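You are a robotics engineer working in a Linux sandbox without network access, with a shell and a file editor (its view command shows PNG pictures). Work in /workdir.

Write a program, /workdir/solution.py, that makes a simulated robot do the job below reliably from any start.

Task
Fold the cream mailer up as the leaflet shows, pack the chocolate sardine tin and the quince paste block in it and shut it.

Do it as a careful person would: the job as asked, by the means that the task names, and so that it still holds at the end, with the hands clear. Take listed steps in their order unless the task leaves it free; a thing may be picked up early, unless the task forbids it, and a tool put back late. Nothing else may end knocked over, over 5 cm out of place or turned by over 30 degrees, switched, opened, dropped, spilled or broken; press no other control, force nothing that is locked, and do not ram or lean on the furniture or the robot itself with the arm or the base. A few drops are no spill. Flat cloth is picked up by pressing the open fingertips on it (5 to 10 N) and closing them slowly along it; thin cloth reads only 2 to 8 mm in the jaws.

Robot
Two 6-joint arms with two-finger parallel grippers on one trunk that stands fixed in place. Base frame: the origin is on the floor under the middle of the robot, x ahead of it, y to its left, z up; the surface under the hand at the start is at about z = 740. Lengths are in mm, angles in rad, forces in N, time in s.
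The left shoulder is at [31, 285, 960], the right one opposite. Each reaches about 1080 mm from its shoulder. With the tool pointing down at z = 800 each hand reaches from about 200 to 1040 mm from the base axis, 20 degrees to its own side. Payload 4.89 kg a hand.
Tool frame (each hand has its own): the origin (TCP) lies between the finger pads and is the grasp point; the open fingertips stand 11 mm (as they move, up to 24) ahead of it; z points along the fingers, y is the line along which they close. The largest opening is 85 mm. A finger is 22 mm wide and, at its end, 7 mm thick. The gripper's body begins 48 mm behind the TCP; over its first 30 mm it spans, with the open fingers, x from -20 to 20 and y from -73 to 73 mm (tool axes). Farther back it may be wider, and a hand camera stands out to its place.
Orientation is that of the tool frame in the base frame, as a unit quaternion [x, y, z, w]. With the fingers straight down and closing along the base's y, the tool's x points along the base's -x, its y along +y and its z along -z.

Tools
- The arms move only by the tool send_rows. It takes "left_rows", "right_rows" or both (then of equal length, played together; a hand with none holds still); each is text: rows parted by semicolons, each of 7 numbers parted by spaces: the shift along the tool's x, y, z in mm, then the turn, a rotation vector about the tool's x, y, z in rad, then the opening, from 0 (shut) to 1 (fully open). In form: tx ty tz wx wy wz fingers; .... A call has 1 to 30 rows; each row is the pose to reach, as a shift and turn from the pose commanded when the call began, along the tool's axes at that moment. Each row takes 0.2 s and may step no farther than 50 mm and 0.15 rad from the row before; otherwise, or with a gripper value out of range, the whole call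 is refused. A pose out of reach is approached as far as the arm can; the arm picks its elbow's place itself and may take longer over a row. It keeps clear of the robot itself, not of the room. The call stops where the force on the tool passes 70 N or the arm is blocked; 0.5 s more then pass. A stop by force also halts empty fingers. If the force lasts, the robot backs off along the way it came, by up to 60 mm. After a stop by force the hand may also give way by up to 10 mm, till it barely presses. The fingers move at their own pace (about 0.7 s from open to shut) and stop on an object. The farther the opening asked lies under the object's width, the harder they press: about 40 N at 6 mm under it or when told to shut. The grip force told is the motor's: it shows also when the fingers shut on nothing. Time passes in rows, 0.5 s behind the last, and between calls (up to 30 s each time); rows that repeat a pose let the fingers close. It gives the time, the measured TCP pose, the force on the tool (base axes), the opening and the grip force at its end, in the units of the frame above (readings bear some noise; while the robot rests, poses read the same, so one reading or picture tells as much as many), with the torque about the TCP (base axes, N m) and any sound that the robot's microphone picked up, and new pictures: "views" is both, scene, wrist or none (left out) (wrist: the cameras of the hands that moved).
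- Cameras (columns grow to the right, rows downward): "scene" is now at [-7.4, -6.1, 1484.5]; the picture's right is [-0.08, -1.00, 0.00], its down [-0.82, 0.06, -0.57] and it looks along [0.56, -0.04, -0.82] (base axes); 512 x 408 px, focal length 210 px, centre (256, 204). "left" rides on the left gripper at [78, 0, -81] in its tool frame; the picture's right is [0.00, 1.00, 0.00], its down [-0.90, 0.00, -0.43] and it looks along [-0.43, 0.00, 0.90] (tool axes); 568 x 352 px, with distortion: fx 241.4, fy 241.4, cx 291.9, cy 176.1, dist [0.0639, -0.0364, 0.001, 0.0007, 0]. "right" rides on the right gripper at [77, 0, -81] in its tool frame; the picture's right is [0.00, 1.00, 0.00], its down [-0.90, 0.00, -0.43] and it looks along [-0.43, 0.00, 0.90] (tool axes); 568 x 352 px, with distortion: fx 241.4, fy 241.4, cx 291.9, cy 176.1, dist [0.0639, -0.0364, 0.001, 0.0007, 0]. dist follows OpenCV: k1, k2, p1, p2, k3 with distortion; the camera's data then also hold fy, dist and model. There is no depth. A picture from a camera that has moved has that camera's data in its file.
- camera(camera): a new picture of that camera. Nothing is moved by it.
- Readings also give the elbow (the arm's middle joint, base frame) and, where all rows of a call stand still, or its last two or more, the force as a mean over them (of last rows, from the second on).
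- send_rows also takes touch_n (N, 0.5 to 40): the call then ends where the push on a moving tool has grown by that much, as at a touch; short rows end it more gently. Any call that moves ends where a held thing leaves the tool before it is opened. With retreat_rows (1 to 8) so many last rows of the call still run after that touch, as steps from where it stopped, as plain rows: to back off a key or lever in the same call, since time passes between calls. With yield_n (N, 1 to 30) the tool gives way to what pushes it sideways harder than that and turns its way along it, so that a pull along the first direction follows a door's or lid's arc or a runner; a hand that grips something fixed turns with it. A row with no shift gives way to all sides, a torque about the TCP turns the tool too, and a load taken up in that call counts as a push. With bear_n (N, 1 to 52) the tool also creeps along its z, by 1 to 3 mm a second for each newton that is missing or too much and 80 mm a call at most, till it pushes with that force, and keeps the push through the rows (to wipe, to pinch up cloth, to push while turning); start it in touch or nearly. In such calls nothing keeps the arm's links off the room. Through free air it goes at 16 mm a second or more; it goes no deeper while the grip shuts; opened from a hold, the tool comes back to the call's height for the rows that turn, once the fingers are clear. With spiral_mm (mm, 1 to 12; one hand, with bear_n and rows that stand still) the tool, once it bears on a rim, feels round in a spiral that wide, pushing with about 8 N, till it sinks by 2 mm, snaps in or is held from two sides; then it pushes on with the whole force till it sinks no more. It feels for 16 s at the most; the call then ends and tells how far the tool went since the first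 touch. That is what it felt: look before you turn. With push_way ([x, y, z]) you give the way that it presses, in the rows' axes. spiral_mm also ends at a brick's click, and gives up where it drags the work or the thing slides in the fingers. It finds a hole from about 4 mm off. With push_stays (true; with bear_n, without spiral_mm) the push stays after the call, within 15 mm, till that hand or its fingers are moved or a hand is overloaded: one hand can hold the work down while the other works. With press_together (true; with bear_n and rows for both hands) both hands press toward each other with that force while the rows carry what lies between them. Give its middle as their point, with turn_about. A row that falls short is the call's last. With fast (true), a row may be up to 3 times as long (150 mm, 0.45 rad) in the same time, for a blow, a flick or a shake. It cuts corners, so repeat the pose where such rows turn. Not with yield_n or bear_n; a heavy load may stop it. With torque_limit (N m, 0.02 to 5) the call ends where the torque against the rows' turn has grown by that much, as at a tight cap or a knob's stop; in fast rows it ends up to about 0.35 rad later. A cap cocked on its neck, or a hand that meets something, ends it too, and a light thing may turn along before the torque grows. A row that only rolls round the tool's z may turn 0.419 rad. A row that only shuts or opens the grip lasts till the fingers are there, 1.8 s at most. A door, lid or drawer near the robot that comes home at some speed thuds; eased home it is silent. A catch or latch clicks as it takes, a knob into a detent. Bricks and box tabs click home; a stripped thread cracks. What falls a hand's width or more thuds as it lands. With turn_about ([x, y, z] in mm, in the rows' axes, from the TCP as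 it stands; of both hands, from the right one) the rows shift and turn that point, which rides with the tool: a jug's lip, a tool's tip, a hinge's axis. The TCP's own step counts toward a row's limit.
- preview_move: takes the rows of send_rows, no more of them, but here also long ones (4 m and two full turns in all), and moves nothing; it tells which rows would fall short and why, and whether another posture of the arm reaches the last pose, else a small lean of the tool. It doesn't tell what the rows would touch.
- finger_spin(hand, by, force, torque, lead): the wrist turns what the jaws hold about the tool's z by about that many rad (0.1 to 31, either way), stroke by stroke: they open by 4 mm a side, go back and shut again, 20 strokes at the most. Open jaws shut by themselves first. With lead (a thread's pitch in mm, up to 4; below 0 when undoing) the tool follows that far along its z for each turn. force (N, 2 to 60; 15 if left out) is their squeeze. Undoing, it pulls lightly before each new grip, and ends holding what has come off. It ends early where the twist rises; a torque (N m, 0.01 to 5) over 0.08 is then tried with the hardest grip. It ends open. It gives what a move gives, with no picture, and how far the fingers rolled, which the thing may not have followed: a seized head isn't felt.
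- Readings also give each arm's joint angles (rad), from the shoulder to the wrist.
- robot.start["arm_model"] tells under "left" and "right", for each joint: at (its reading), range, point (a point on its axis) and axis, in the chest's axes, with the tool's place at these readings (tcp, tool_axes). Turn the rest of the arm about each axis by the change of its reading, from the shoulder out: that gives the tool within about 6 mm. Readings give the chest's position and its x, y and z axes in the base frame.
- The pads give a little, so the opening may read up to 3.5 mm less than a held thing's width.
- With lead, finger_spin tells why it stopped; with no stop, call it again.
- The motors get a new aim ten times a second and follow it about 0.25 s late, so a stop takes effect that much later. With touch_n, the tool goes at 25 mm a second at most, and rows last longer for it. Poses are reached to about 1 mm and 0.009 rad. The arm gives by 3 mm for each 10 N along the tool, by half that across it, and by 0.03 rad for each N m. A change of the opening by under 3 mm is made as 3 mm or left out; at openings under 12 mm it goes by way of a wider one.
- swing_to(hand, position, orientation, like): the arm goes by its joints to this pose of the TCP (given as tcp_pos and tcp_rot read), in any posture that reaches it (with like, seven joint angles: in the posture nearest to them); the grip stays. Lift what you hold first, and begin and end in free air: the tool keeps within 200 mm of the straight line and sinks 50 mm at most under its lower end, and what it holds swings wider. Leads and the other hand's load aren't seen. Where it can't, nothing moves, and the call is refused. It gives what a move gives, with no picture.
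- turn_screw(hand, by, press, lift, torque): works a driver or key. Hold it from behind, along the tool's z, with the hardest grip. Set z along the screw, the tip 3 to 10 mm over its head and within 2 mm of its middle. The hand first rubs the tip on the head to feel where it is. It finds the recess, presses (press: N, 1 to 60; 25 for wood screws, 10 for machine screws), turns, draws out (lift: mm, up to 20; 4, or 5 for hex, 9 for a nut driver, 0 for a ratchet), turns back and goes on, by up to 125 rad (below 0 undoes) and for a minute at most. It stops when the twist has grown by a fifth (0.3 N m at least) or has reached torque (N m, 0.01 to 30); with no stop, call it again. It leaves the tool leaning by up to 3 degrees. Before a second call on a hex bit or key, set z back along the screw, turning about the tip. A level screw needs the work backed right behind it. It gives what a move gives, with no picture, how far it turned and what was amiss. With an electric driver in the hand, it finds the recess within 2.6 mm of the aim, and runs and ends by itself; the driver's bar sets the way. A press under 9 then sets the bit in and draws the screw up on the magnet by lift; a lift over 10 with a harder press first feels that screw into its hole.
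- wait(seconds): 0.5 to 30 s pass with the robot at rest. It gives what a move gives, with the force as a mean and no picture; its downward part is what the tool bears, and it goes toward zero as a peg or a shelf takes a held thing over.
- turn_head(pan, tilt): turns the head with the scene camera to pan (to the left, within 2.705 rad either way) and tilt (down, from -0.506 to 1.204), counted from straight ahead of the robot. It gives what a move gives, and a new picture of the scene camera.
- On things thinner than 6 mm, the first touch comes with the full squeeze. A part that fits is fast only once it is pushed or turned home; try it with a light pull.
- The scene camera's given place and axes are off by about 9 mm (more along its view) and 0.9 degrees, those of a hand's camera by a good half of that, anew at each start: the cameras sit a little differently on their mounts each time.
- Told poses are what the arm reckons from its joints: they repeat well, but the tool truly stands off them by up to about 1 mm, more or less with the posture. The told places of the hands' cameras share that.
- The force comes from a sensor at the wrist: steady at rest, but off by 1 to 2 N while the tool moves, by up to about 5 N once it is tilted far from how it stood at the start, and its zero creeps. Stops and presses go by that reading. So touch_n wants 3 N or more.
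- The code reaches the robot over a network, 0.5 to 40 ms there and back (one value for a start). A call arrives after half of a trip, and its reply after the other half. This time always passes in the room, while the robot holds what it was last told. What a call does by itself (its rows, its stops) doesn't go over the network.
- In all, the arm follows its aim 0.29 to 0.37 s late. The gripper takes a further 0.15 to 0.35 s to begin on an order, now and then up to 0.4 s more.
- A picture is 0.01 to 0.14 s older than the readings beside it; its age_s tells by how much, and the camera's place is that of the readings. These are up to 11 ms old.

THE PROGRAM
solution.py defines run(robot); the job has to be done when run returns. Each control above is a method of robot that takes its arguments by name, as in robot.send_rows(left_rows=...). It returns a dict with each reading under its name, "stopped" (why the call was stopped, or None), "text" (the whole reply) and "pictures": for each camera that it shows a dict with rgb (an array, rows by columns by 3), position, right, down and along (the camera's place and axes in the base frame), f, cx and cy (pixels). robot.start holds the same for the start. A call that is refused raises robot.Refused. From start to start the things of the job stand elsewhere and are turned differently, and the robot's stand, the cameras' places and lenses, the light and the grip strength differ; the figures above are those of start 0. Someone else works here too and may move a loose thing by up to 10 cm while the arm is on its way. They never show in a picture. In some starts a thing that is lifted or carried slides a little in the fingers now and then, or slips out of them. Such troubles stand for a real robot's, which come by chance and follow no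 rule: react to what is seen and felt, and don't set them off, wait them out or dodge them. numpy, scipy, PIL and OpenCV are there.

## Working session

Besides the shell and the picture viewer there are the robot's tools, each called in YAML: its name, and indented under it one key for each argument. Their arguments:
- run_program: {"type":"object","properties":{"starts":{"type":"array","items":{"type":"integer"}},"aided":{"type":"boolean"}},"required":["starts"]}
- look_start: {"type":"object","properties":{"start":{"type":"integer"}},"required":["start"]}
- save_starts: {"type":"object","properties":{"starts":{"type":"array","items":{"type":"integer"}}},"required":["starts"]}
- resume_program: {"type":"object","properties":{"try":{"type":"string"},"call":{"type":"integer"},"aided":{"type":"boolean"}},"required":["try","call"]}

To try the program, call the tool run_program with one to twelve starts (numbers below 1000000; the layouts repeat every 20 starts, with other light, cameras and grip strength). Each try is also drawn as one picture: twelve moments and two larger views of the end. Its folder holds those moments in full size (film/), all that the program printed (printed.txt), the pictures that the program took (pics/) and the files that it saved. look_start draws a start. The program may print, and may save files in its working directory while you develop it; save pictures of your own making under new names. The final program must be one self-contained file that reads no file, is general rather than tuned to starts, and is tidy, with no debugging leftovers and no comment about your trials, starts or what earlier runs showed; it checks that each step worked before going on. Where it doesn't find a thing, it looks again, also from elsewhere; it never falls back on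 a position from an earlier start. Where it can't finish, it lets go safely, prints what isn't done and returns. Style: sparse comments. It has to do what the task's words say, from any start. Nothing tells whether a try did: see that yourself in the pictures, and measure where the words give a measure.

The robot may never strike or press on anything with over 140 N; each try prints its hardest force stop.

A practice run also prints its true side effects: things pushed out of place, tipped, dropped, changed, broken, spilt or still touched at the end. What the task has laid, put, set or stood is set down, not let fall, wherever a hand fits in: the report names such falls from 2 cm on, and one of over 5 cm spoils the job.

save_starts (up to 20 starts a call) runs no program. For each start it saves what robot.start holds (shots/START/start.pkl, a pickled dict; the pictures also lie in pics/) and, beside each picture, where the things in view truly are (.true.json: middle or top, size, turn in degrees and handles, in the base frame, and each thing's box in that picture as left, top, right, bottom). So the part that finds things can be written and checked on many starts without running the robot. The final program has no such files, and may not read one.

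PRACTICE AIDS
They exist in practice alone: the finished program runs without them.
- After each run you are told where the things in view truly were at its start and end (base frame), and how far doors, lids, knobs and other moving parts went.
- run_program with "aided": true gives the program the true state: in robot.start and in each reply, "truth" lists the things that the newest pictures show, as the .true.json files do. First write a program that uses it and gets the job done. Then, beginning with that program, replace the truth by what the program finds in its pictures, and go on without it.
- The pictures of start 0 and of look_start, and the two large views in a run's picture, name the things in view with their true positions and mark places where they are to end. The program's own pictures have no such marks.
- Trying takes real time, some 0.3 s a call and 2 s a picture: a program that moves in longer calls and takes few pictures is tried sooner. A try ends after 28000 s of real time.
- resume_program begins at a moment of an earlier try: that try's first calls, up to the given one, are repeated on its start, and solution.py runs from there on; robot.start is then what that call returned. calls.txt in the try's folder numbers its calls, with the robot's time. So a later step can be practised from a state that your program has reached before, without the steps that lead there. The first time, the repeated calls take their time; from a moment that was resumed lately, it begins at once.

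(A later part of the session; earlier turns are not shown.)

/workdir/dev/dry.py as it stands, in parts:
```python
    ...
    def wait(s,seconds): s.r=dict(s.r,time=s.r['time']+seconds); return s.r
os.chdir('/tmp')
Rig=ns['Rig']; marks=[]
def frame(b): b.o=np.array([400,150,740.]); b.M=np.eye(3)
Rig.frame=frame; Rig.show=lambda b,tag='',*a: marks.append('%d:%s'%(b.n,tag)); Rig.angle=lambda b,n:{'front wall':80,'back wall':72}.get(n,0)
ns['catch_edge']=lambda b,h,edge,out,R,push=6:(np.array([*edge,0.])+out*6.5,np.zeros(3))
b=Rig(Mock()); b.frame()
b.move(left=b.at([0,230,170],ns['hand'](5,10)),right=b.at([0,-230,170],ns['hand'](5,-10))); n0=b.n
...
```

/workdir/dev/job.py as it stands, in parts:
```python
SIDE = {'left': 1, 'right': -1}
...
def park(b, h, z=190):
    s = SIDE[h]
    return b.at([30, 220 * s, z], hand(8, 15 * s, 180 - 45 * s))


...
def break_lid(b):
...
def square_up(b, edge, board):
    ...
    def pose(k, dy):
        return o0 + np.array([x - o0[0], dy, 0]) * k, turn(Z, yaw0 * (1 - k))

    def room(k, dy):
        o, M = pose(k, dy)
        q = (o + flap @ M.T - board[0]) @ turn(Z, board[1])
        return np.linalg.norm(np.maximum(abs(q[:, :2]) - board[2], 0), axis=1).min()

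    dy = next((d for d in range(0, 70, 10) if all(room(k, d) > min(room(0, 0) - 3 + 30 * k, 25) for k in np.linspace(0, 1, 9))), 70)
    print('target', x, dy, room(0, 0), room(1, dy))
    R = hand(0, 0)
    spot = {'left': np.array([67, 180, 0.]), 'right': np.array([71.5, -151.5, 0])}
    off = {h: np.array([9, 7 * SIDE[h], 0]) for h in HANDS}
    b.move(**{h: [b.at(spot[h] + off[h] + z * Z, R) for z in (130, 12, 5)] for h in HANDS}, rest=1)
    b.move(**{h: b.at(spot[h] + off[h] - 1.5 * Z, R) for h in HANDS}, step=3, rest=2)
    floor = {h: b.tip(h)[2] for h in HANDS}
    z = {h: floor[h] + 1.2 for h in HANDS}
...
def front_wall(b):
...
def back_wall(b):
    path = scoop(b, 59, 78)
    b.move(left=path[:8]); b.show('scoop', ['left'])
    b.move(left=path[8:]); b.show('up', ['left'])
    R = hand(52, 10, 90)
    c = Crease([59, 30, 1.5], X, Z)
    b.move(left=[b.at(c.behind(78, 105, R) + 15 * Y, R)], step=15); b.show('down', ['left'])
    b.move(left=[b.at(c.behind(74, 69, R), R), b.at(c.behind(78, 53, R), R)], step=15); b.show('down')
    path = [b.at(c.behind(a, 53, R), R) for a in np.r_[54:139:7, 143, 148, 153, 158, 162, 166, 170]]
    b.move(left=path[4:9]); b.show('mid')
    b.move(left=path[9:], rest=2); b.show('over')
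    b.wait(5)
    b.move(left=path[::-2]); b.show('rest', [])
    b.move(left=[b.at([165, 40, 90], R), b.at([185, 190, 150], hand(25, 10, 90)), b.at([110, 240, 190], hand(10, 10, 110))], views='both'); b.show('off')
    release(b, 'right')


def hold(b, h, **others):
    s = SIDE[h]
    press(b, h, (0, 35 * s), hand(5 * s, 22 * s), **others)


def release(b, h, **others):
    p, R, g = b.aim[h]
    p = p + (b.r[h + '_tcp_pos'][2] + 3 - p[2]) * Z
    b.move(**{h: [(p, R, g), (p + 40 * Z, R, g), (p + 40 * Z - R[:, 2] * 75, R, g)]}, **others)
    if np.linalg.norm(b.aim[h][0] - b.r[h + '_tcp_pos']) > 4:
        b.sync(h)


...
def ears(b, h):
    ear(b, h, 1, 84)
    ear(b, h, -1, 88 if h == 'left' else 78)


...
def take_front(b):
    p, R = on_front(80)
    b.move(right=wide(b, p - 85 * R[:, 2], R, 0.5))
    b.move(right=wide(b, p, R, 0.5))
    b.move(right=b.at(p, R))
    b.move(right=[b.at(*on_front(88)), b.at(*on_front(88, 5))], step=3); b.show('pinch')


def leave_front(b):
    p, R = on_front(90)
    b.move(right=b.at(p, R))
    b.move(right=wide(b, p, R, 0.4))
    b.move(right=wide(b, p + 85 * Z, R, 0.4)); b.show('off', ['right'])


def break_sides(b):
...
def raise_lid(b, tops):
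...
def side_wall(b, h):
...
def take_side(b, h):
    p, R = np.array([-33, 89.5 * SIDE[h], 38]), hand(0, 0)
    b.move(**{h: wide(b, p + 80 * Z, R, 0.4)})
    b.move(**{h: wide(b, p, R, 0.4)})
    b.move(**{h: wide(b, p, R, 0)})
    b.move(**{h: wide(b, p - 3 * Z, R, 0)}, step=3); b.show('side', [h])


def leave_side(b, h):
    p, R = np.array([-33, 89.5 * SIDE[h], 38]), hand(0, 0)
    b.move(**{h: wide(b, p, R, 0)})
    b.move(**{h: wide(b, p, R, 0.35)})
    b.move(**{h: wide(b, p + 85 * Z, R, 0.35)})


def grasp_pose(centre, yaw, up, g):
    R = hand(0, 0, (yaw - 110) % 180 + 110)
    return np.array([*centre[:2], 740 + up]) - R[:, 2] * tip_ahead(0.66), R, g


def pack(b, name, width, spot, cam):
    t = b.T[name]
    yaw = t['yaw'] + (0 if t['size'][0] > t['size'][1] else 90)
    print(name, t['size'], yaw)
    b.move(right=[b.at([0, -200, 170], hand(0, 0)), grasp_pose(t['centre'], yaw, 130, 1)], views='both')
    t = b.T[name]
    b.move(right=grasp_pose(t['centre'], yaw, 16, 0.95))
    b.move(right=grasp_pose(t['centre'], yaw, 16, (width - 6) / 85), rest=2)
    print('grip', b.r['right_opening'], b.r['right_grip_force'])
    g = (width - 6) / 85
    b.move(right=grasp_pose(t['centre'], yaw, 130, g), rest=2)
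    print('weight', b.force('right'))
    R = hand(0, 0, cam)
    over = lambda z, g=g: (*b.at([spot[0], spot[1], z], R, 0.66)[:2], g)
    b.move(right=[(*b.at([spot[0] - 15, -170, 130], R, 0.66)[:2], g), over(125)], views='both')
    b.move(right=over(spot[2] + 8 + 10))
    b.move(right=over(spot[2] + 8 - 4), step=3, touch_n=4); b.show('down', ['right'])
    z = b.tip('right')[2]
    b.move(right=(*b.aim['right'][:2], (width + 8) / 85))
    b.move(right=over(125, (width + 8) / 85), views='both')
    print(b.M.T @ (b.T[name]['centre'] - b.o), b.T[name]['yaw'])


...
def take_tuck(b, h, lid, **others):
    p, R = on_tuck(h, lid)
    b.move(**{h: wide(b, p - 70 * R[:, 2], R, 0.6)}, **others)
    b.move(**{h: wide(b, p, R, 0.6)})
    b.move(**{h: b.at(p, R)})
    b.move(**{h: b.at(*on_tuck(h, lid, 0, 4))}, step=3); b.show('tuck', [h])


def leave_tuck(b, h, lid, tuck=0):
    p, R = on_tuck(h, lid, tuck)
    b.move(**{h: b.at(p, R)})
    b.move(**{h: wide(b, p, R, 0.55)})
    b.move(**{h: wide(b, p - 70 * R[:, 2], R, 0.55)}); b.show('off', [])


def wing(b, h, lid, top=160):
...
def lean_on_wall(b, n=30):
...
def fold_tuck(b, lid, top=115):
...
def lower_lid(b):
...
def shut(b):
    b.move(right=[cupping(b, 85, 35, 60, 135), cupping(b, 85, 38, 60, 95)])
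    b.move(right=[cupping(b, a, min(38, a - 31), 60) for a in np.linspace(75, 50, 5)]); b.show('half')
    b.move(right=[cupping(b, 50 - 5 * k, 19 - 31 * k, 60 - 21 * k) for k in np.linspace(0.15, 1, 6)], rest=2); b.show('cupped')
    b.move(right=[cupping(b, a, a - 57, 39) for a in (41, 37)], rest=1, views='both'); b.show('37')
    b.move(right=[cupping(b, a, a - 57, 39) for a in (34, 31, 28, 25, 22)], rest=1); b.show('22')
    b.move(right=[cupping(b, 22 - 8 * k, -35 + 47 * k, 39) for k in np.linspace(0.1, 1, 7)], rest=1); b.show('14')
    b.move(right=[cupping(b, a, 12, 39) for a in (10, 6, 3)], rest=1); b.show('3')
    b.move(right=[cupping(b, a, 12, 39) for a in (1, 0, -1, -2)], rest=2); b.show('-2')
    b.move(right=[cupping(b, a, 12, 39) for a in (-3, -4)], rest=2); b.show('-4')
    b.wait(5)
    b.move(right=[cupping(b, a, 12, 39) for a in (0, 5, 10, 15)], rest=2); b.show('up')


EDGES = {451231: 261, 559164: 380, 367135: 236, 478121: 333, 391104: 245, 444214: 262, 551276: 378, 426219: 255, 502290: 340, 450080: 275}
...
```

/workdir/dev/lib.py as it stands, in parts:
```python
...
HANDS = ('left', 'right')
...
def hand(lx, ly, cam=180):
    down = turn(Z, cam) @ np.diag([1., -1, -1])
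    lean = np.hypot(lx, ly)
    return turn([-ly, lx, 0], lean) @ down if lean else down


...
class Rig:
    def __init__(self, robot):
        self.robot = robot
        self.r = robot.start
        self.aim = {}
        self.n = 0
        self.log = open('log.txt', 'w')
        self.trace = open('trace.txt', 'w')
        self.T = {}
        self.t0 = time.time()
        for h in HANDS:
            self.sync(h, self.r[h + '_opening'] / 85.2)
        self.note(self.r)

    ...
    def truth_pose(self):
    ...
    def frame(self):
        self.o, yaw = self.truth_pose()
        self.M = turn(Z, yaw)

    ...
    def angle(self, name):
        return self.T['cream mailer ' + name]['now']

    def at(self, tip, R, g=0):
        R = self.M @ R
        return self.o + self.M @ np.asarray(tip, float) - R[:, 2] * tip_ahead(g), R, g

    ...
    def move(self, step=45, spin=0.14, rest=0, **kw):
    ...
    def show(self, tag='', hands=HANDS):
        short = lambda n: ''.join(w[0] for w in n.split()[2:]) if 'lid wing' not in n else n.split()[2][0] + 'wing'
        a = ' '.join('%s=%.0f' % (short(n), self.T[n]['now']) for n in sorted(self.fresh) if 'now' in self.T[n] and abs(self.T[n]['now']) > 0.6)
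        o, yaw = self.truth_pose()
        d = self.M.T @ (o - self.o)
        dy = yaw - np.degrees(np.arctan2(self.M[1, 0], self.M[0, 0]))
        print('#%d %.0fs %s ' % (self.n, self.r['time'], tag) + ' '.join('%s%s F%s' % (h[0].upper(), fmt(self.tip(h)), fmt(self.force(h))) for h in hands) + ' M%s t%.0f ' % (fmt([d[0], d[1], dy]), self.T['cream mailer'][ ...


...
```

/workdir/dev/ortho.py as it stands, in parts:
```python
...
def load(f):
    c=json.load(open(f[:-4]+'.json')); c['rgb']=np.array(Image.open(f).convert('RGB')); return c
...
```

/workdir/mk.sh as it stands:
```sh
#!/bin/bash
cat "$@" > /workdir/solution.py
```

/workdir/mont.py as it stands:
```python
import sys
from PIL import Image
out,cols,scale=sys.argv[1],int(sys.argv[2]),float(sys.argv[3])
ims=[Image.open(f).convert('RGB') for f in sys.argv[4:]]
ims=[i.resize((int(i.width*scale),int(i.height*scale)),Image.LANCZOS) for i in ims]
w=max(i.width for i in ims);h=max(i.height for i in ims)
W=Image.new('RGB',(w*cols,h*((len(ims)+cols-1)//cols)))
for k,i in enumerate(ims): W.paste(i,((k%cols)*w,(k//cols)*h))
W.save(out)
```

resume_program:
  try: "042_start4"
  call: 162
  aided: true

```text
start 4: the program ran to its end; ended at 455 s after 49 calls; force stops 0; side effects: none; picture: runs/043_start4/film.png
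truly, at the start (base frame, mm): cream mailer middle [367.0, 135.0, 741.0], turned -96.0 degrees; chocolate sardine tin middle [404.0, -269.0, 758.0], turned -128.0 degrees; cream mailer inside top [371.0, 135.0, 743.0], turned -96.0 degrees; quince paste block middle [326.0, -217.0, 758.0], turned -121.0 degrees; cream mailer left lid wing middle [562.0, 224.0, 741.0], turned to 0.0 degrees (shut 90.0, open 0.0); cream mailer left back ear middle [470.0, 242.0, 741.0], turned to 0.0 degrees (shut 90.0, open 0.0); cream mailer lid middle [551.0, 117.0, 741.0], turned to -0.0 degrees (shut 90.0, open 0.0); cream mailer back wall middle [460.0, 126.0, 741.0], turned to -0.0 degrees (shut 90.0, open 0.0); cream mailer left outer wall middle [379.0, 262.0, 741.0], turned to -0.0 degrees (shut 90.0, open 0.0); cream mailer tuck flap middle [639.0, 109.0, 741.0], turned to -0.0 degrees (shut 90.0, open 0.0); cream mailer left wall top middle [383.0, 300.0, 741.0], turned to 0.0 degrees (shut 90.0, open 0.0); cream mailer left inner wall middle [386.0, 337.0, 741.0], turned to 0.0 degrees (shut 90.0, open 0.0); cream mailer right lid wing middle [541.0, 10.0, 741.0], turned to 0.0 degrees (shut 90.0, open 0.0); cream mailer right back ear middle [447.0, 10.0, 741.0], turned to 0.0 degrees (shut 90.0, open 0.0); leaflet middle [802.0, 117.0, 873.0], turned -90.0 degrees; cream mailer left front ear middle [286.0, 260.0, 741.0], turned to -0.0 degrees (shut 90.0, open 0.0)
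truly, at the end (base frame, mm): cream mailer right wall top middle [344.0, 43.0, 811.0], turned to 89.5 degrees (shut 90.0, open 0.0); cream mailer left wall top middle [341.0, 224.0, 810.0], turned to 93.1 degrees (shut 90.0, open 0.0); cream mailer right outer wall middle [344.0, 40.0, 776.0], turned to 89.6 degrees (shut 90.0, open 0.0); cream mailer left outer wall middle [341.0, 227.0, 776.0], turned to 89.6 degrees (shut 90.0, open 0.0); cream mailer right lid wing middle [345.0, 53.0, 782.0], turned to 92.7 degrees (shut 90.0, open 0.0); cream mailer right inner wall middle [344.0, 47.0, 777.0], turned to 89.9 degrees (shut 90.0, open 0.0); cream mailer left lid wing middle [343.0, 213.0, 783.0], turned to 94.6 degrees (shut 90.0, open 0.0); cream mailer left inner wall middle [342.0, 220.0, 776.0], turned to 86.3 degrees (shut 90.0, open 0.0); order board middle [365.0, -243.0, 744.0], turned -124.0 degrees; cream mailer lid middle [343.0, 134.0, 808.0], turned to 91.5 degrees (shut 90.0, open 0.0); cream mailer back wall middle [401.0, 134.0, 776.0], turned to 90.8 degrees (shut 90.0, open 0.0); cream mailer tuck flap middle [286.0, 133.0, 775.0], turned to 88.1 degrees (shut 90.0, open 0.0); cream mailer front wall middle [283.0, 133.0, 776.0], turned to 89.6 degrees (shut 90.0, open 0.0); checked napkin middle [392.0, 683.0, 758.0], its own corners [[468.0, 746.0, 741.0], [397.0, 690.0, 741.0], [441.0, 577.0, 741.0], [281.0, 731.0, 741.0]], 29% lying open
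truly, parts that move: cream mailer left lid wing turns from 90 (shut) to 0 (open) degrees: 0 at the start, 0 to 162.3 on the way, 94.6 at the end; cream mailer left back ear turns from 90 (shut) to 0 (open) degrees: 0 at the start, 0 to 90 on the way, 90 at the end; cream mailer lid turns from 90 (shut) to 0 (open) degrees: -0 at the start, -51.4 to 91.5 on the way, 91.5 at the end; cream mailer back wall turns from 90 (shut) to 0 (open) degrees: -0 at the start, -0 to 91.1 on the way, 90.8 at the end; cream mailer left outer wall turns from 90 (shut) to 0 (open) degrees: -0 at the start, -0 to 90.3 on the way, 89.6 at the end; cream mailer tuck flap turns from 90 (shut) to 0 (open) degrees: -0 at the start, -0 to 114.2 on the way, 88.1 at the end; cream mailer left wall top turns from 90 (shut) to 0 (open) degrees: 0 at the start, 0 to 94.9 on the way, 93.1 at the end; cream mailer left inner wall turns from 90 (shut) to 0 (open) degrees: 0 at the start, 0 to 86.3 on the way, 86.3 at the end
27 396s back L[-3.9 97.9 67.5] F[-3.7 3.4 31.5] R[44.3 -31.4 199.9] F[-0.5 -1.1 2.4] M[-3.6 -1.0 0.7] t0 bw=90 fw=90 lbe=90 lfe=90 liw=86 lwing=95 low=90 lwt=93 l=-6 rwing=93 rwt=90 tf=64
#30 400s off  M[-3.6 -1.0 0.7] t0 bw=90 fw=90 lbe=90 lfe=90 liw=86 lwing=95 low=90 lwt=93 l=-12 rwing=93 rwt=90 tf=61
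#32 408s lowered L[-3.8 97.9 67.5] F[-3.3 2.7 31.1] R[-18.2 -20.3 117.0] F[2.4 0.4 1.0] M[-3.5 -1.0 0.6] t0 fw=90 lbe=90 lfe=90 liw=86 lwing=95 low=90 lwt=93 l=62 rfe=90 rwing=93 rwt=90 tf=61
#34 415s rest  M[-2.8 -1.2 0.7] t0 bw=91 fw=90 lbe=90 lfe=90 liw=86 lwing=95 low=90 lwt=93 l=32 rwing=93 rwt=90 tf=61
#36 419s half L[-3.6 97.9 67.5] F[-3.1 3.2 31.7] R[-19.1 -15.2 145.6] F[1.2 -0.1 0.5] M[-2.8 -1.2 0.7] t0 bw=91 fw=90 lbe=90 lfe=90 liw=86 lwing=95 low=90 lwt=93 l=38 rwing=93 rwt=90 tf=64
#37 421s cupped L[-3.5 97.9 67.5] F[-2.4 2.6 30.6] R[-18.3 -15.2 128.4] F[-2.8 0.8 3.1] M[-2.8 -1.2 0.7] t0 bw=90 fw=90 lbe=90 lfe=90 liw=86 lwing=95 low=90 lwt=93 l=46 rwing=93 rwt=90 tf=113
#38 423s 37 L[-3.5 97.9 67.5] F[-2.2 2.4 30.2] R[-25.2 -15.1 117.3] F[-2.4 0.9 1.9] M[-2.9 -1.4 0.6] t0 bw=90 fw=90 lfe=90 liw=86 lwing=95 low=90 lwt=93 l=54 rfe=90 rwing=93 row=90 rwt=90 tf=113
#39 424s 22 L[-3.5 97.9 67.5] F[-2.4 2.5 30.5] R[-34.0 -15.4 93.8] F[-3.0 1.2 2.6] M[-2.9 -1.4 0.6] t0 bw=90 fw=90 lfe=90 liw=86 lwing=95 low=90 lwt=93 l=67 rfe=90 rwing=93 row=90 rwt=90 tf=113
#40 427s 14 L[-3.6 97.9 67.5] F[-2.3 2.9 30.7] R[-38.1 -15.2 97.4] F[1.1 -1.4 2.0] M[-2.9 -1.4 0.6] t0 bw=91 fw=90 lfe=90 liw=86 lwing=95 low=90 lwt=93 l=75 rfe=90 rwing=93 row=90 rwt=90 tf=101
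#41 428s 3 L[-3.5 97.9 67.5] F[-2.6 2.5 30.8] R[-40.5 -15.3 82.8] F[1.8 0.1 2.9] M[-2.9 -1.4 0.6] t0 bw=91 fw=90 lfe=90 liw=86 lwing=95 low=90 lwt=93 l=87 rfe=90 rwing=93 row=90 rwt=90 tf=93
#42 430s -2 L[-3.5 97.9 67.5] F[-2.3 2.6 30.6] R[-40.6 -15.5 76.2] F[0.8 -0.3 4.5] M[-2.9 -1.4 0.6] t0 bw=91 fw=90 lfe=90 liw=86 lwing=95 low=90 lwt=93 l=92 rfe=90 rwing=93 row=90 rwt=90 tf=88
#43 432s -4 L[-3.4 97.9 67.5] F[-2.3 2.7 30.5] R[-39.2 -15.3 75.0] F[2.4 -0.5 7.6] M[-2.9 -1.4 0.6] t0 bw=91 fw=90 lfe=90 liw=86 lwing=95 low=90 lwt=93 l=92 rfe=90 rwing=93 row=90 rwt=90 tf=88
#45 439s up L[-3.4 97.9 67.4] F[-2.2 2.6 30.5] R[-37.7 -15.3 99.2] F[0.6 -0.3 -0.5] M[-2.9 -1.4 0.6] t0 bw=91 fw=90 lfe=90 liw=86 lwing=95 low=90 lwt=93 l=92 rfe=90 rwing=93 row=90 rwt=90 tf=88
#49 455s end  M[-2.9 -1.5 0.7] t0 bw=91 lfe=90 liw=86 lwing=95 low=90 lwt=93 l=92 rfe=90 riw=90 rwing=93 row=90 rwt=90 tf=88
real 247.46060824394226
```

View /workdir/runs/043_start4/film.png

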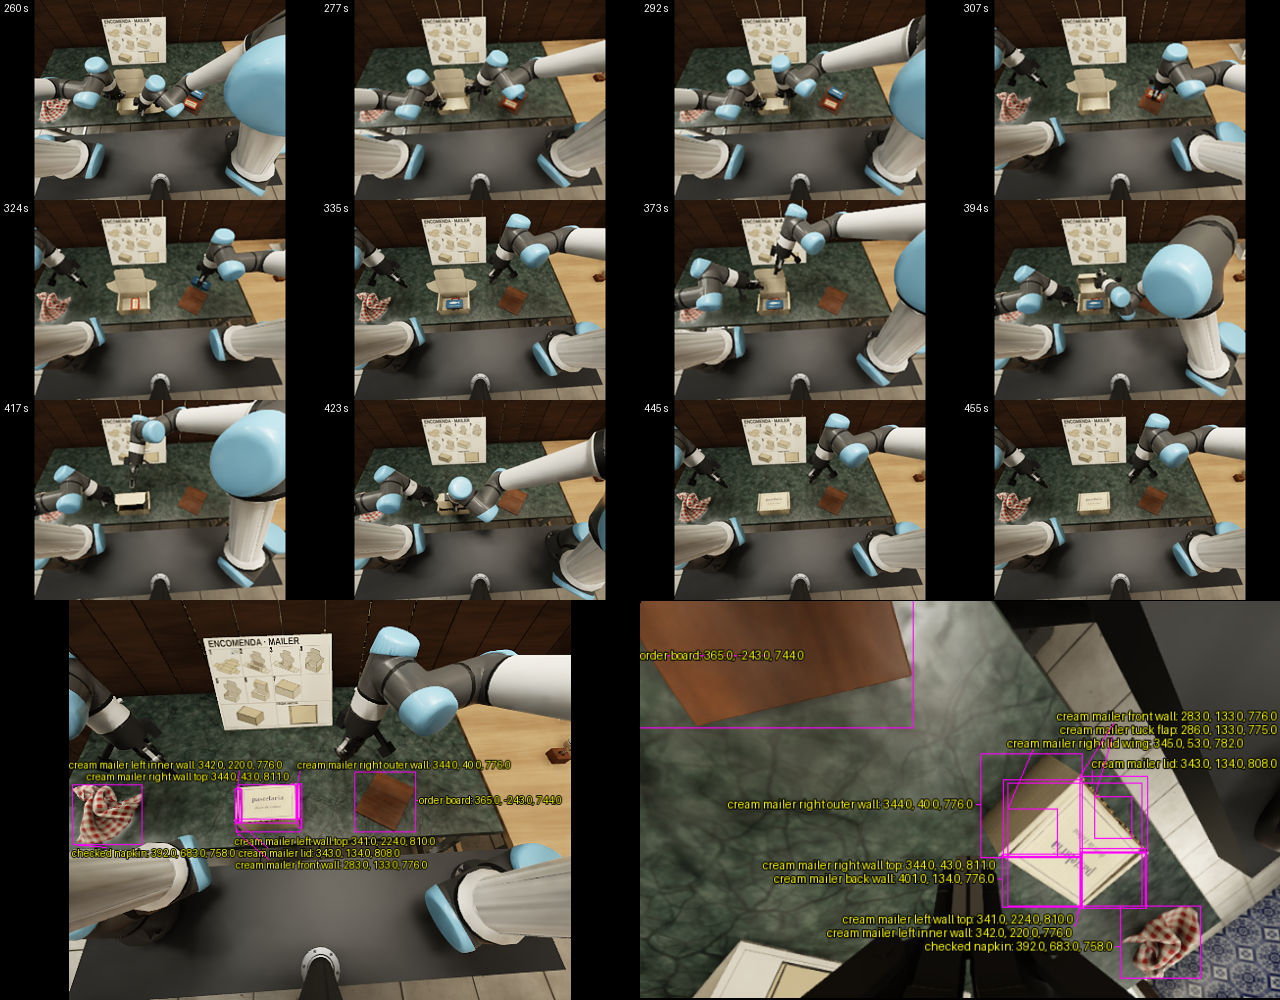

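```bash
cd /workdir && head -14 runs/043_start4/printed.txt | sed -E 's/ (lbe|lfe|liw|low|lwt|rbe|rfe|riw|row|rwt)=[0-9]+//g'; grep -n -i "heard" runs/043_start4/log.txt; cp dev/job.py dev/job_043.py
```

```text
#4 341s tuck L[89.3 30.0 211.2] F[3.4 -1.0 10.4] M[0.1 -0.0 -0.0] t0 bw=91 lwing=1 l=-14 tf=1
#6 346s mid L[88.9 29.6 210.8] F[2.2 -1.8 9.9] R[41.4 -112.4 137.2] F[2.8 -0.3 -0.4] M[-1.4 0.8 -0.7] t0 bw=91 fw=90 lwing=1 l=-14 rwing=55 tf=1
#7 349s over L[89.3 29.9 210.8] F[3.8 -1.0 9.3] R[47.0 -47.3 136.1] F[-0.7 0.1 0.1] M[-0.8 1.0 -0.4] t0 bw=91 fw=90 lwing=1 l=-14 rwing=160 tf=2
#9 355s rest R[35.2 -173.1 163.4] F[0.7 0.7 -0.6] M[-0.9 1.1 -0.4] t0 bw=91 lwing=1 l=-14 rwing=93 tf=2
#12 359s off  M[-0.8 1.0 -0.4] t0 bw=91 fw=90 lwing=1 l=-14 rwing=93 tf=1
#16 365s tuck R[89.1 -30.1 209.8] F[2.9 0.2 8.6] M[-0.9 1.1 -0.4] t0 bw=91 lwing=1 l=-14 rwing=93 tf=1
#18 370s mid L[41.2 112.1 137.5] F[3.6 1.3 -0.1] R[87.9 -29.0 209.3] F[1.1 1.4 7.4] M[-3.8 -0.7 1.2] t0 bw=91 fw=90 lwing=54 l=-15 rwing=93 tf=1
#19 373s over L[47.5 47.7 136.4] F[-0.2 1.5 -0.3] R[88.8 -30.3 209.2] F[2.9 -0.8 5.8] M[-3.6 -1.0 0.7] t0 bw=91 fw=90 lwing=162 l=-15 rwing=93 tf=2
#21 379s rest L[35.6 173.6 164.1] F[1.6 -0.3 -0.5] M[-3.5 -0.9 0.6] t0 bw=91 lwing=95 l=-15 rwing=93 tf=2
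#23 384s lean L[-4.9 97.7 68.6] F[-0.2 0.7 7.2] M[-3.6 -1.0 0.7] t0 bw=91 fw=90 lwing=95 l=-15 rwing=93 tf=2
#24 386s lean L[-4.4 97.4 67.9] F[-5.0 1.2 32.9] M[-3.6 -1.0 0.7] t0 bw=91 fw=90 lwing=95 l=-15 rwing=93 tf=2
#25 391s over L[-4.0 97.8 67.5] F[-3.9 2.6 31.5] R[127.4 -30.0 152.1] F[-0.4 5.9 4.2] M[-3.6 -1.0 0.7] t0 bw=87 fw=90 lwing=95 l=-51 rwing=93 tf=114
#27 396s back L[-3.9 97.9 67.5] F[-3.7 3.4 31.5] R[44.3 -31.4 199.9] F[-0.5 -1.1 2.4] M[-3.6 -1.0 0.7] t0 bw=90 fw=90 lwing=95 l=-6 rwing=93 tf=64
#30 400s off  M[-3.6 -1.0 0.7] t0 bw=90 fw=90 lwing=95 l=-12 rwing=93 tf=61
```

```bash
cd /workdir && ls runs/043_start4/pics runs/027_start4/pics runs/033_start11/pics runs/002_start13/pics | grep -v json | tr '\n' ' '; python3 mont.py /tmp/m.png 3 1 start0/pics/000_left.png shots/3/pics/000_left.png shots/7/pics/000_left.png runs/042_start4/pics/185_left.png runs/042_start4/pics/186_right.png runs/042_start4/pics/199_right.png; cat runs/042_start4/pics/185_left.json; cat dev/ortho.py
```

```text
runs/002_start13/pics: 000_left.png 000_right.png 000_scene.png 001_left.png 002_left.png 003_left.png 004_left.png 006_left.png 007_left.png 008_left.png 010_left.png 011_left.png 012_left.png 013_left.png  runs/027_start4/pics: 000_left.png 000_right.png 000_scene.png 063_left.png 063_scene.png 066_left.png 066_scene.png 067_left.png 067_scene.png 068_right.png 068_scene.png  runs/033_start11/pics: 000_left.png 000_right.png 000_scene.png 060_left.png 060_scene.png 063_left.png 063_scene.png 064_left.png 064_scene.png 096_scene.png  runs/043_start4/pics: 208_right.png 208_scene.png 250_right.png 250_scene.png 260_left.png 260_scene.png {"position": [333.5, 437.8, 1023.3], "right": [0.6823, 0.6753, -0.2801], "down": [0.7064, -0.5102, 0.4907], "along": [0.1884, -0.5326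, -0.8251], "f": 241.4, "cx": 291.9, "cy": 176.1, "fy": 241.4, "dist": [0.0639, -0.0364, 0.001, 0.0007, 0], "model": "radial", "age_s": 0.046}import json,numpy as np,cv2,sys
from PIL import Image
def load(f):
    c=json.load(open(f[:-4]+'.json')); c['rgb']=np.array(Image.open(f).convert('RGB')); return c
def project(c,P):
    d=np.asarray(P,float)-np.array(c['position']); z=d@np.array(c['along']); x=d@np.array(c['right'])/z; y=d@np.array(c['down'])/z
    k=c.get('dist',[0]*5)
    r2=x*x+y*y; s=1+k[0]*r2+k[1]*r2*r2+k[4]*r2**3
    xd=x*s+2*k[2]*x*y+k[3]*(r2+2*x*x); yd=y*s+k[2]*(r2+2*y*y)+2*k[3]*x*y
    return np.stack([c['cx']+c['f']*xd,c['cy']+c.get('fy',c['f'])*yd],-1)
def ortho(c,o,xr,yr,z,s):
    X,Y=np.meshgrid(np.arange(xr[1],xr[0],-1/s),np.arange(yr[1],yr[0],-1/s),indexing='ij')
    uv=project(c,np.stack([X+o[0],Y+o[1],0*X+z],-1)).astype(np.float32)
    return cv2.remap(c['rgb'],uv[...,0],uv[...,1],cv2.INTER_CUBIC)
if __name__=='__main__':
    s=3
    a=ortho(load('runs/002_start13/pics/010_left.png'),(391,104),(-140,60),(-260,260),742.5,s)
    b=ortho(load('runs/002_start13/pics/008_left.png'),(391,104),(60,320),(-260,260),742.5,s)
    im=np.ascontiguousarray(np.vstack([b,a]))
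    for x in range(-140,321,20):
        r=int((320-x)*s); cv2.line(im,(0,r),(1560,r),(255,0,0),1) if x%100==0 else cv2.line(im,(0,r),(1560,r),(120,120,255),1); cv2.putText(im,str(x),(2,r-2),0,.45,(255,255,0))
    for y in range(-260,261,20):
        r=int((260-y)*s); cv2.line(im,(r,0),(r,1400),(255,0,0) if y%100==0 else (120,120,255),1); cv2.putText(im,str(y),(r+2,12),0,.45,(255,255,0))
    Image.fromarray(im).save('/tmp/a.png')
```

View /tmp/m.png

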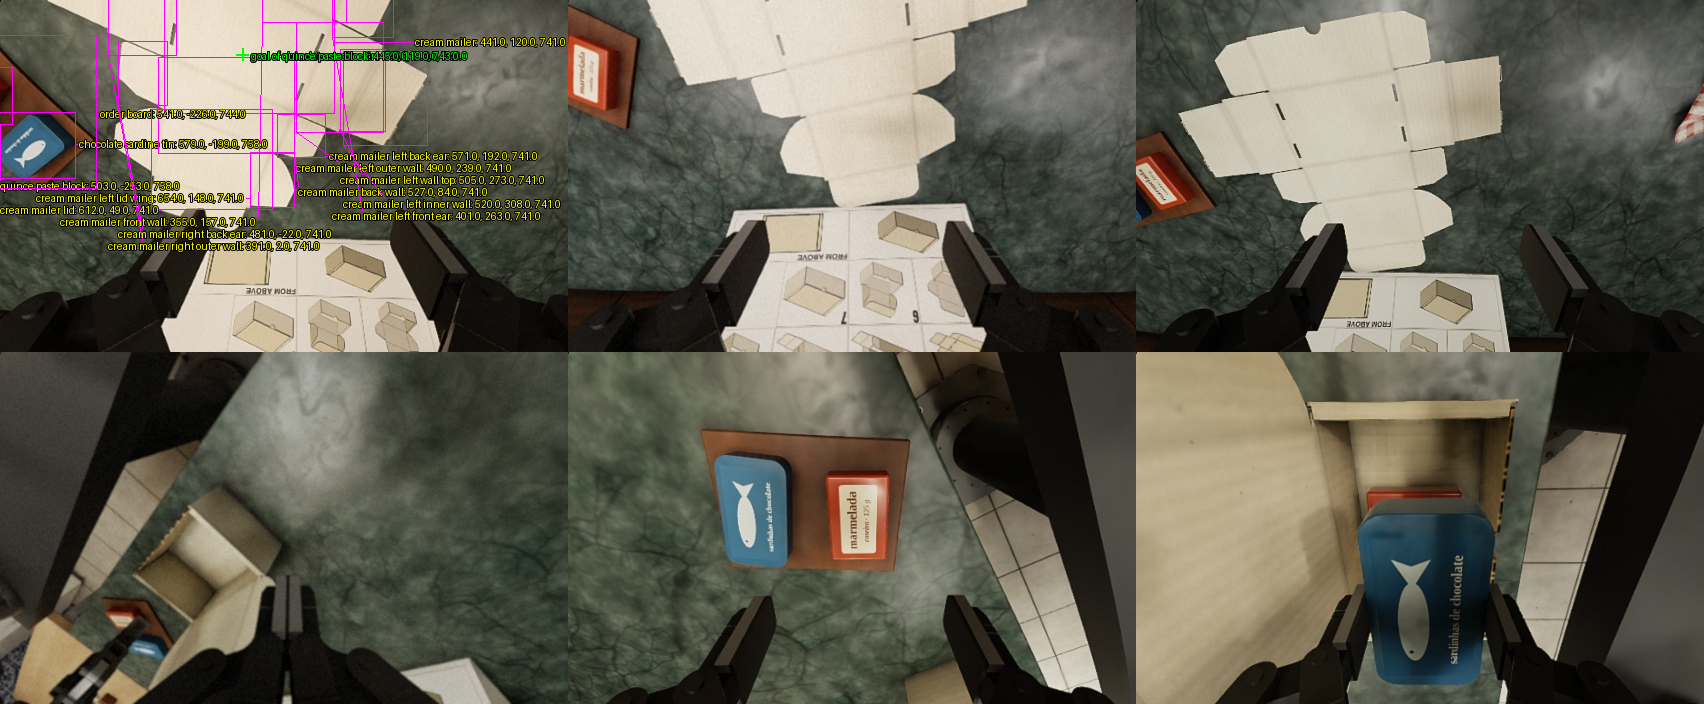

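```bash
cd /workdir
cat > dev/e12.py <<'EOF'


import pickle


def look_pose(b, h):
    s = SIDE[h]
    return b.at([-10, 105 * s, 300], hand(0, 18 * s, 180 - 90 * s))


def save(b, tag):
    b.k = getattr(b, 'k', 0) + 1
    o, yaw = b.truth_pose()
    pickle.dump(dict(tag=tag, r={k: v for k, v in b.r.items()}, T=dict(b.T), fresh=set(b.fresh), o=o, yaw=yaw, guess=(b.o.copy(), b.yaw())), open('look_%02d_%s.pkl' % (b.k, tag), 'wb'))


def look(b, tag, hands=HANDS, via=()):
    b.move(**{h: [park(b, h)] * (h in via) + [look_pose(b, h)] for h in hands}, rest=2, views='wrist')
    save(b, tag); b.show('LOOK ' + tag, []); b.frame()


def survey(b):
    c = b.o + 60 * b.M[:, 0]
    for x, y, lx, ly, cam in ((-90, 135, 12, 4, 0), (0, 190, 0, 8, -90), (-40, 110, 0, 18, 90)):
        b.move(**{h: (c + [x, y * s, 320], hand(lx, ly * s, 180 - cam * s), 0) for h, s in SIDE.items()}, rest=2, views='wrist')
        save(b, 'cal')


def fold_box(b):
    look(b, 'square')
    front_wall(b); look(b, 'front')
    break_lid(b)
    back_wall(b); look(b, 'back')
    hold(b, 'left', right=park(b, 'right', 120))
    ears(b, 'right')
    release(b, 'left', right=park(b, 'right')); look(b, 'rightears')
    b.move(left=park(b, 'left'))
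    take_front(b)
    ears(b, 'left')
    look(b, 'leftears', ['left'], ['left'])
    break_sides(b)
    b.move(left=park(b, 'left'))
    raise_lid(b, (108,))
    look(b, 'raised', ['left'], ['left'])
    side_wall(b, 'left')
    look(b, 'leftside', ['left'])
    take_side(b, 'left')
    leave_front(b)
    side_wall(b, 'right')
    look(b, 'rightside', ['right'])
    leave_side(b, 'left')
    look(b, 'box')


def finish(b):
    lid = 180 - b.angle('back wall') - b.angle('lid')
    take_tuck(b, 'left', lid, right=park(b, 'right'))
    wing(b, 'right', lid)
    leave_tuck(b, 'left', lid)
    look(b, 'rightwing')
    lid = 180 - b.angle('back wall') - b.angle('lid')
    take_tuck(b, 'right', lid, left=park(b, 'left'))
    wing(b, 'left', lid)
    look(b, 'wings', ['left'])
    lean_on_wall(b)
    fold_tuck(b, lid)
    look(b, 'tuck', ['right'])
    lower_lid(b)
    look(b, 'lowered', ['right'])
    shut(b)
    b.move(right=park(b, 'right'))
    release(b, 'left')
    look(b, 'shut')


def run(robot):
    b = Rig(robot); b.frame()
    try:
        m, t, q = b.T['cream mailer'], b.T['chocolate sardine tin'], b.T['quince paste block']
        t = dict(centre=(np.array(t['centre']) + q['centre']) / 2, yaw=t['yaw'] + 4, size=[140, 180])
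        save(b, 'start')
        survey(b); b.frame()
        square_up(b, EDGES[int(m['centre'][0] * 1000 + m['centre'][1])], (np.array(t['centre']), t['yaw'], np.array(t['size'][:2]) / 2))
        fold_box(b)
        pack(b, 'quince paste block', 55, (5, 0, 3), 180)
        pack(b, 'chocolate sardine tin', 58, (-6, 0, 24), 270)
        look(b, 'packed')
        finish(b)
    except Failed as e:
        print('failed', e)
    print('real', time.time() - b.t0)
EOF
python3 - <<'EOF'
s=open('/workdir/dev/job.py').read()
s=s.replace("min(room(0, 0) - 3 + 30 * k, 25)","min(room(0, 0) - 3 + 45 * k, 40)")
s=s.replace("    b.move(left=[b.at([165, 40, 90], R), b.at([185, 190, 150], hand(25, 10, 90)), b.at([110, 240, 190], hand(10, 10, 110))], views='both'); b.show('off')","    b.move(left=[b.at([165, 40, 90], R), b.at([185, 190, 150], hand(25, 10, 90)), b.at([110, 240, 190], hand(10, 10, 110))]); b.show('off')")
s=s.replace("grasp_pose(t['centre'], yaw, 130, 1)], views='both')","grasp_pose(t['centre'], yaw, 170, 1)], rest=2, views='both'); save(b, 'item')\n    b.move(right=grasp_pose(b.T[name]['centre'], yaw, 60, 0.95), rest=2, views='wrist'); save(b, 'near')")
s=s.replace("over(125)], views='both')","over(125)], views='wrist'); save(b, 'held')")
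s=s.replace("b.move(right=over(125, (width + 8) / 85), views='both')","b.move(right=over(150, (width + 8) / 85), rest=2, views='wrist'); save(b, 'placed')")
s=s.replace("rest=1, views='both'); b.show('37')","rest=1); b.show('37')")
s=s.replace("b.at([0, -200, 170], hand(0, 0))","b.at([0, -200, 200], hand(0, 0))")
s=s.replace("[-33, 89.5 * SIDE[h], 38]","[-33, 89.5 * SIDE[h], 42]")
open('/workdir/dev/job.py','w').write(s)
s=open('/workdir/dev/lib.py').read()
s=s.replace("        print('#%d %.0fs %s ' % (self.n, self.r['time'], tag) + ","        print('#%d %.0fs %s ' % (self.n, self.r['time'], tag) + ").replace("""self.T['cream mailer']['tilt']) + a)""","""self.T['cream mailer']['tilt']) + a, file=self.notes, flush=True)""").replace("        self.T = {}\n","        self.notes = open('notes.txt', 'w')\n        self.T = {}\n")
open('/workdir/dev/lib.py','w').write(s)
EOF
./mk.sh dev/lib.py dev/job.py dev/e12.py; sed -i "s/^b=Rig(Mock())/ns['save']=lambda *a: None\nb=Rig(Mock())/; s/'back wall':72}/'back wall':90,'lid':-12}/" dev/dry.py
(python3 dev/dry.py "survey(b); fold_box(b)" > /tmp/d1.txt 2>&1 &  python3 dev/dry.py "look(b,'x'); finish(b)" > /tmp/d2.txt 2>&1; wait); cat /tmp/d1.txt /tmp/d2.txt
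```

```text
254 s 6:LOOK square 10:hold 21:under 22:mid 23:over 25:rest 27:LOOK front 31:broke 32:rest 33:scoop 34:up 35:down 36:down 37:mid 38:over 40:rest 41:off 43:LOOK back 49:over 51:rest 54:over 56:rest 58:LOOK rightears 63:pinch 66:over 68:rest 71:over 73:rest 74:LOOK leftears 76:rolled 78:rolled 80:down 83:lid 108 85:rest 87:LOOK raised 89:up 90:down 91:w25 92:shut 0.0 96:press 97:off 98:LOOK leftside 102:side 105:off 107:up 108:down 109:w25 110:shut 0.0 114:press 115:off 116:LOOK rightside 120:LOOK box
Traceback (most recent call last):
  File "/workdir/dev/dry.py", line 30, in <module>
    for r in np.loadtxt('trace.txt'):
             ~~~~~~~~~~^^^^^^^^^^^^^
ValueError: the number of columns changed from 15 to 18 at row 16; use `usecols` to select a subset and avoid this error
107 s 2:LOOK x 6:tuck 8:mid 9:over 11:rest 14:off 15:LOOK rightwing 19:tuck 21:mid 22:over 24:rest 25:LOOK wings 27:lean 28:lean 29:over 31:back 34:off 35:LOOK tuck 37:lowered 39:rest 40:LOOK lowered 42:half 43:cupped 44:37 45:22 46:14 47:3 48:-2 49:-4 51:up 54:LOOK shut
Traceback (most recent call last):
  File "/workdir/dev/dry.py", line 30, in <module>
    for r in np.loadtxt('trace.txt'):
             ~~~~~~~~~~^^^^^^^^^^^^^
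ValueError: the number of columns changed from 15 to 18 at row 16; use `usecols` to select a subset and avoid this error
```

```bash
cd /workdir && sed -i "s#^os.chdir('/tmp')#import tempfile; os.chdir(tempfile.mkdtemp())#" dev/dry.py; nproc
(python3 dev/dry.py "survey(b); fold_box(b)" > /tmp/d1.txt 2>&1 &  python3 dev/dry.py "look(b,'x'); finish(b)" > /tmp/d2.txt 2>&1; wait); tail -n +2 /tmp/d1.txt; echo; tail -n +2 /tmp/d2.txt
```

```text
2
Rjoint q5 calls 4,5,6,7,8,21,22,23: 367/231=-872 361/219=-872 342/135=-865 351/104=-856 381/80=-839 446/290=-858 453/276=-854 455/184=-838
```

```bash
cd /workdir && sed -i 's/((-90, 135, 12, 4, 0), (0, 190, 0, 8, -90), (-40, 110, 0, 18, 90))/((0, 190, 0, 8, -90), (-90, 135, 12, 4, 0), (-40, 110, 0, 18, 90))/' dev/e12.py && ./mk.sh dev/lib.py dev/job.py dev/e12.py && python3 dev/dry.py "survey(b); look(b,'a')"; python3 - <<'EOF'
import pickle,numpy as np
for i in range(20):
    s=pickle.load(open(f'/workdir/shots/{i}/start.pkl','rb'))
    print(i,s['left_tcp_pos'],s['right_tcp_pos'],np.round(s['left_tcp_rot'],2),s['head pan, tilt'] if 'head pan, tilt' in s else '')
print(s.keys(), s['pictures']['left'].keys())
EOF
```

```text
13 s 5:LOOK a
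0 [529.5, 183.6, 1018.7] [642.5, -344.4, 998.9] [0. 1. 0. 0.] [-0.077, 0.969]
1 [622.7, 326.1, 1040.1] [538.1, -156.8, 1051.7] [ 0.  1. -0. -0.] [0.176, 0.984]
2 [640.3, 90.7, 989.5] [647.9, -435.3, 1000.3] [0. 1. 0. 0.] [-0.372, 0.981]
3 [544.2, 134.7, 1039.4] [570.9, -338.8, 994.7] [ 0.  1. -0.  0.] [-0.176, 1.035]
4 [520.4, 207.9, 1010.6] [681.2, -366.5, 998.2] [-0.  1.  0.  0.] [-0.068, 1.075]
5 [534.4, 169.5, 999.2] [648.7, -413.6, 1027.6] [0. 1. 0. 0.] [-0.204, 1.061]
6 [647.2, 378.9, 982.9] [672.8, -288.0, 1020.2] [0. 1. 0. 0.] [0.12, 1.005]
7 [549.5, 294.7, 1030.3] [581.1, -156.7, 972.7] [-0.  1.  0.  0.] [0.105, 0.902]
8 [616.8, 360.7, 1062.9] [611.0, -251.5, 1034.2] [0. 1. 0. 0.] [0.127, 0.995]
9 [667.8, 266.7, 1060.2] [611.3, -245.1, 999.6] [ 0.  1.  0. -0.] [0.028, 0.988]
10 [617.9, 359.3, 1026.9] [548.4, -117.5, 975.7] [0. 1. 0. 0.] [0.19, 0.981]
11 [579.4, 464.0, 1052.5] [542.8, -142.2, 1043.2] [0. 1. 0. 0.] [0.154, 0.909]
12 [532.4, 418.5, 1039.0] [542.0, -142.6, 1061.8] [0. 1. 0. 0.] [0.164, 1.002]
13 [553.7, 88.5, 1069.5] [594.5, -343.7, 995.3] [0. 1. 0. 0.] [-0.065, 1.061]
14 [611.2, 312.4, 993.9] [664.5, -306.3, 1078.7] [0. 1. 0. 0.] [-0.119, 0.976]
15 [678.6, 407.9, 1026.8] [556.9, -65.3, 1037.8] [0. 1. 0. 0.] [0.079, 0.918]
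16 [581.9, 251.9, 984.9] [678.0, -284.5, 1031.7] [0. 1. 0. 0.] [0.066, 0.962]
17 [581.5, 164.1, 1036.5] [639.1, -277.2, 1027.4] [ 0.  1.  0. -0.] [-0.234, 1.018]
18 [609.2, 238.0, 991.7] [689.5, -352.1, 985.5] [0. 1. 0. 0.] [-0.01, 1.049]
19 [624.6, 278.7, 1044.7] [622.1, -165.0, 1007.9] [0. 1. 0. 0.] [0.059, 0.922]
dict_keys(['stopped', 'text', 'time', 'left_tcp_pos', 'left_tcp_rot', 'left_contact_force', 'left_wrist_torque', 'left_opening', 'left_grip_force', 'left_joint angles', 'left_elbow', 'right_tcp_pos', 'right_tcp_rot', 'right_contact_force', 'right_wrist_torque', 'right_opening', 'right_grip_force', 'right_joint angles', 'right_elbow', 'chest position', 'chest axes', 'head pan, tilt', 'pictures', 'arm_model']) dict_keys(['position', 'right', 'down', 'along', 'f', 'cx', 'cy', 'fy', 'dist', 'model', 'age_s', 'rgb'])
```

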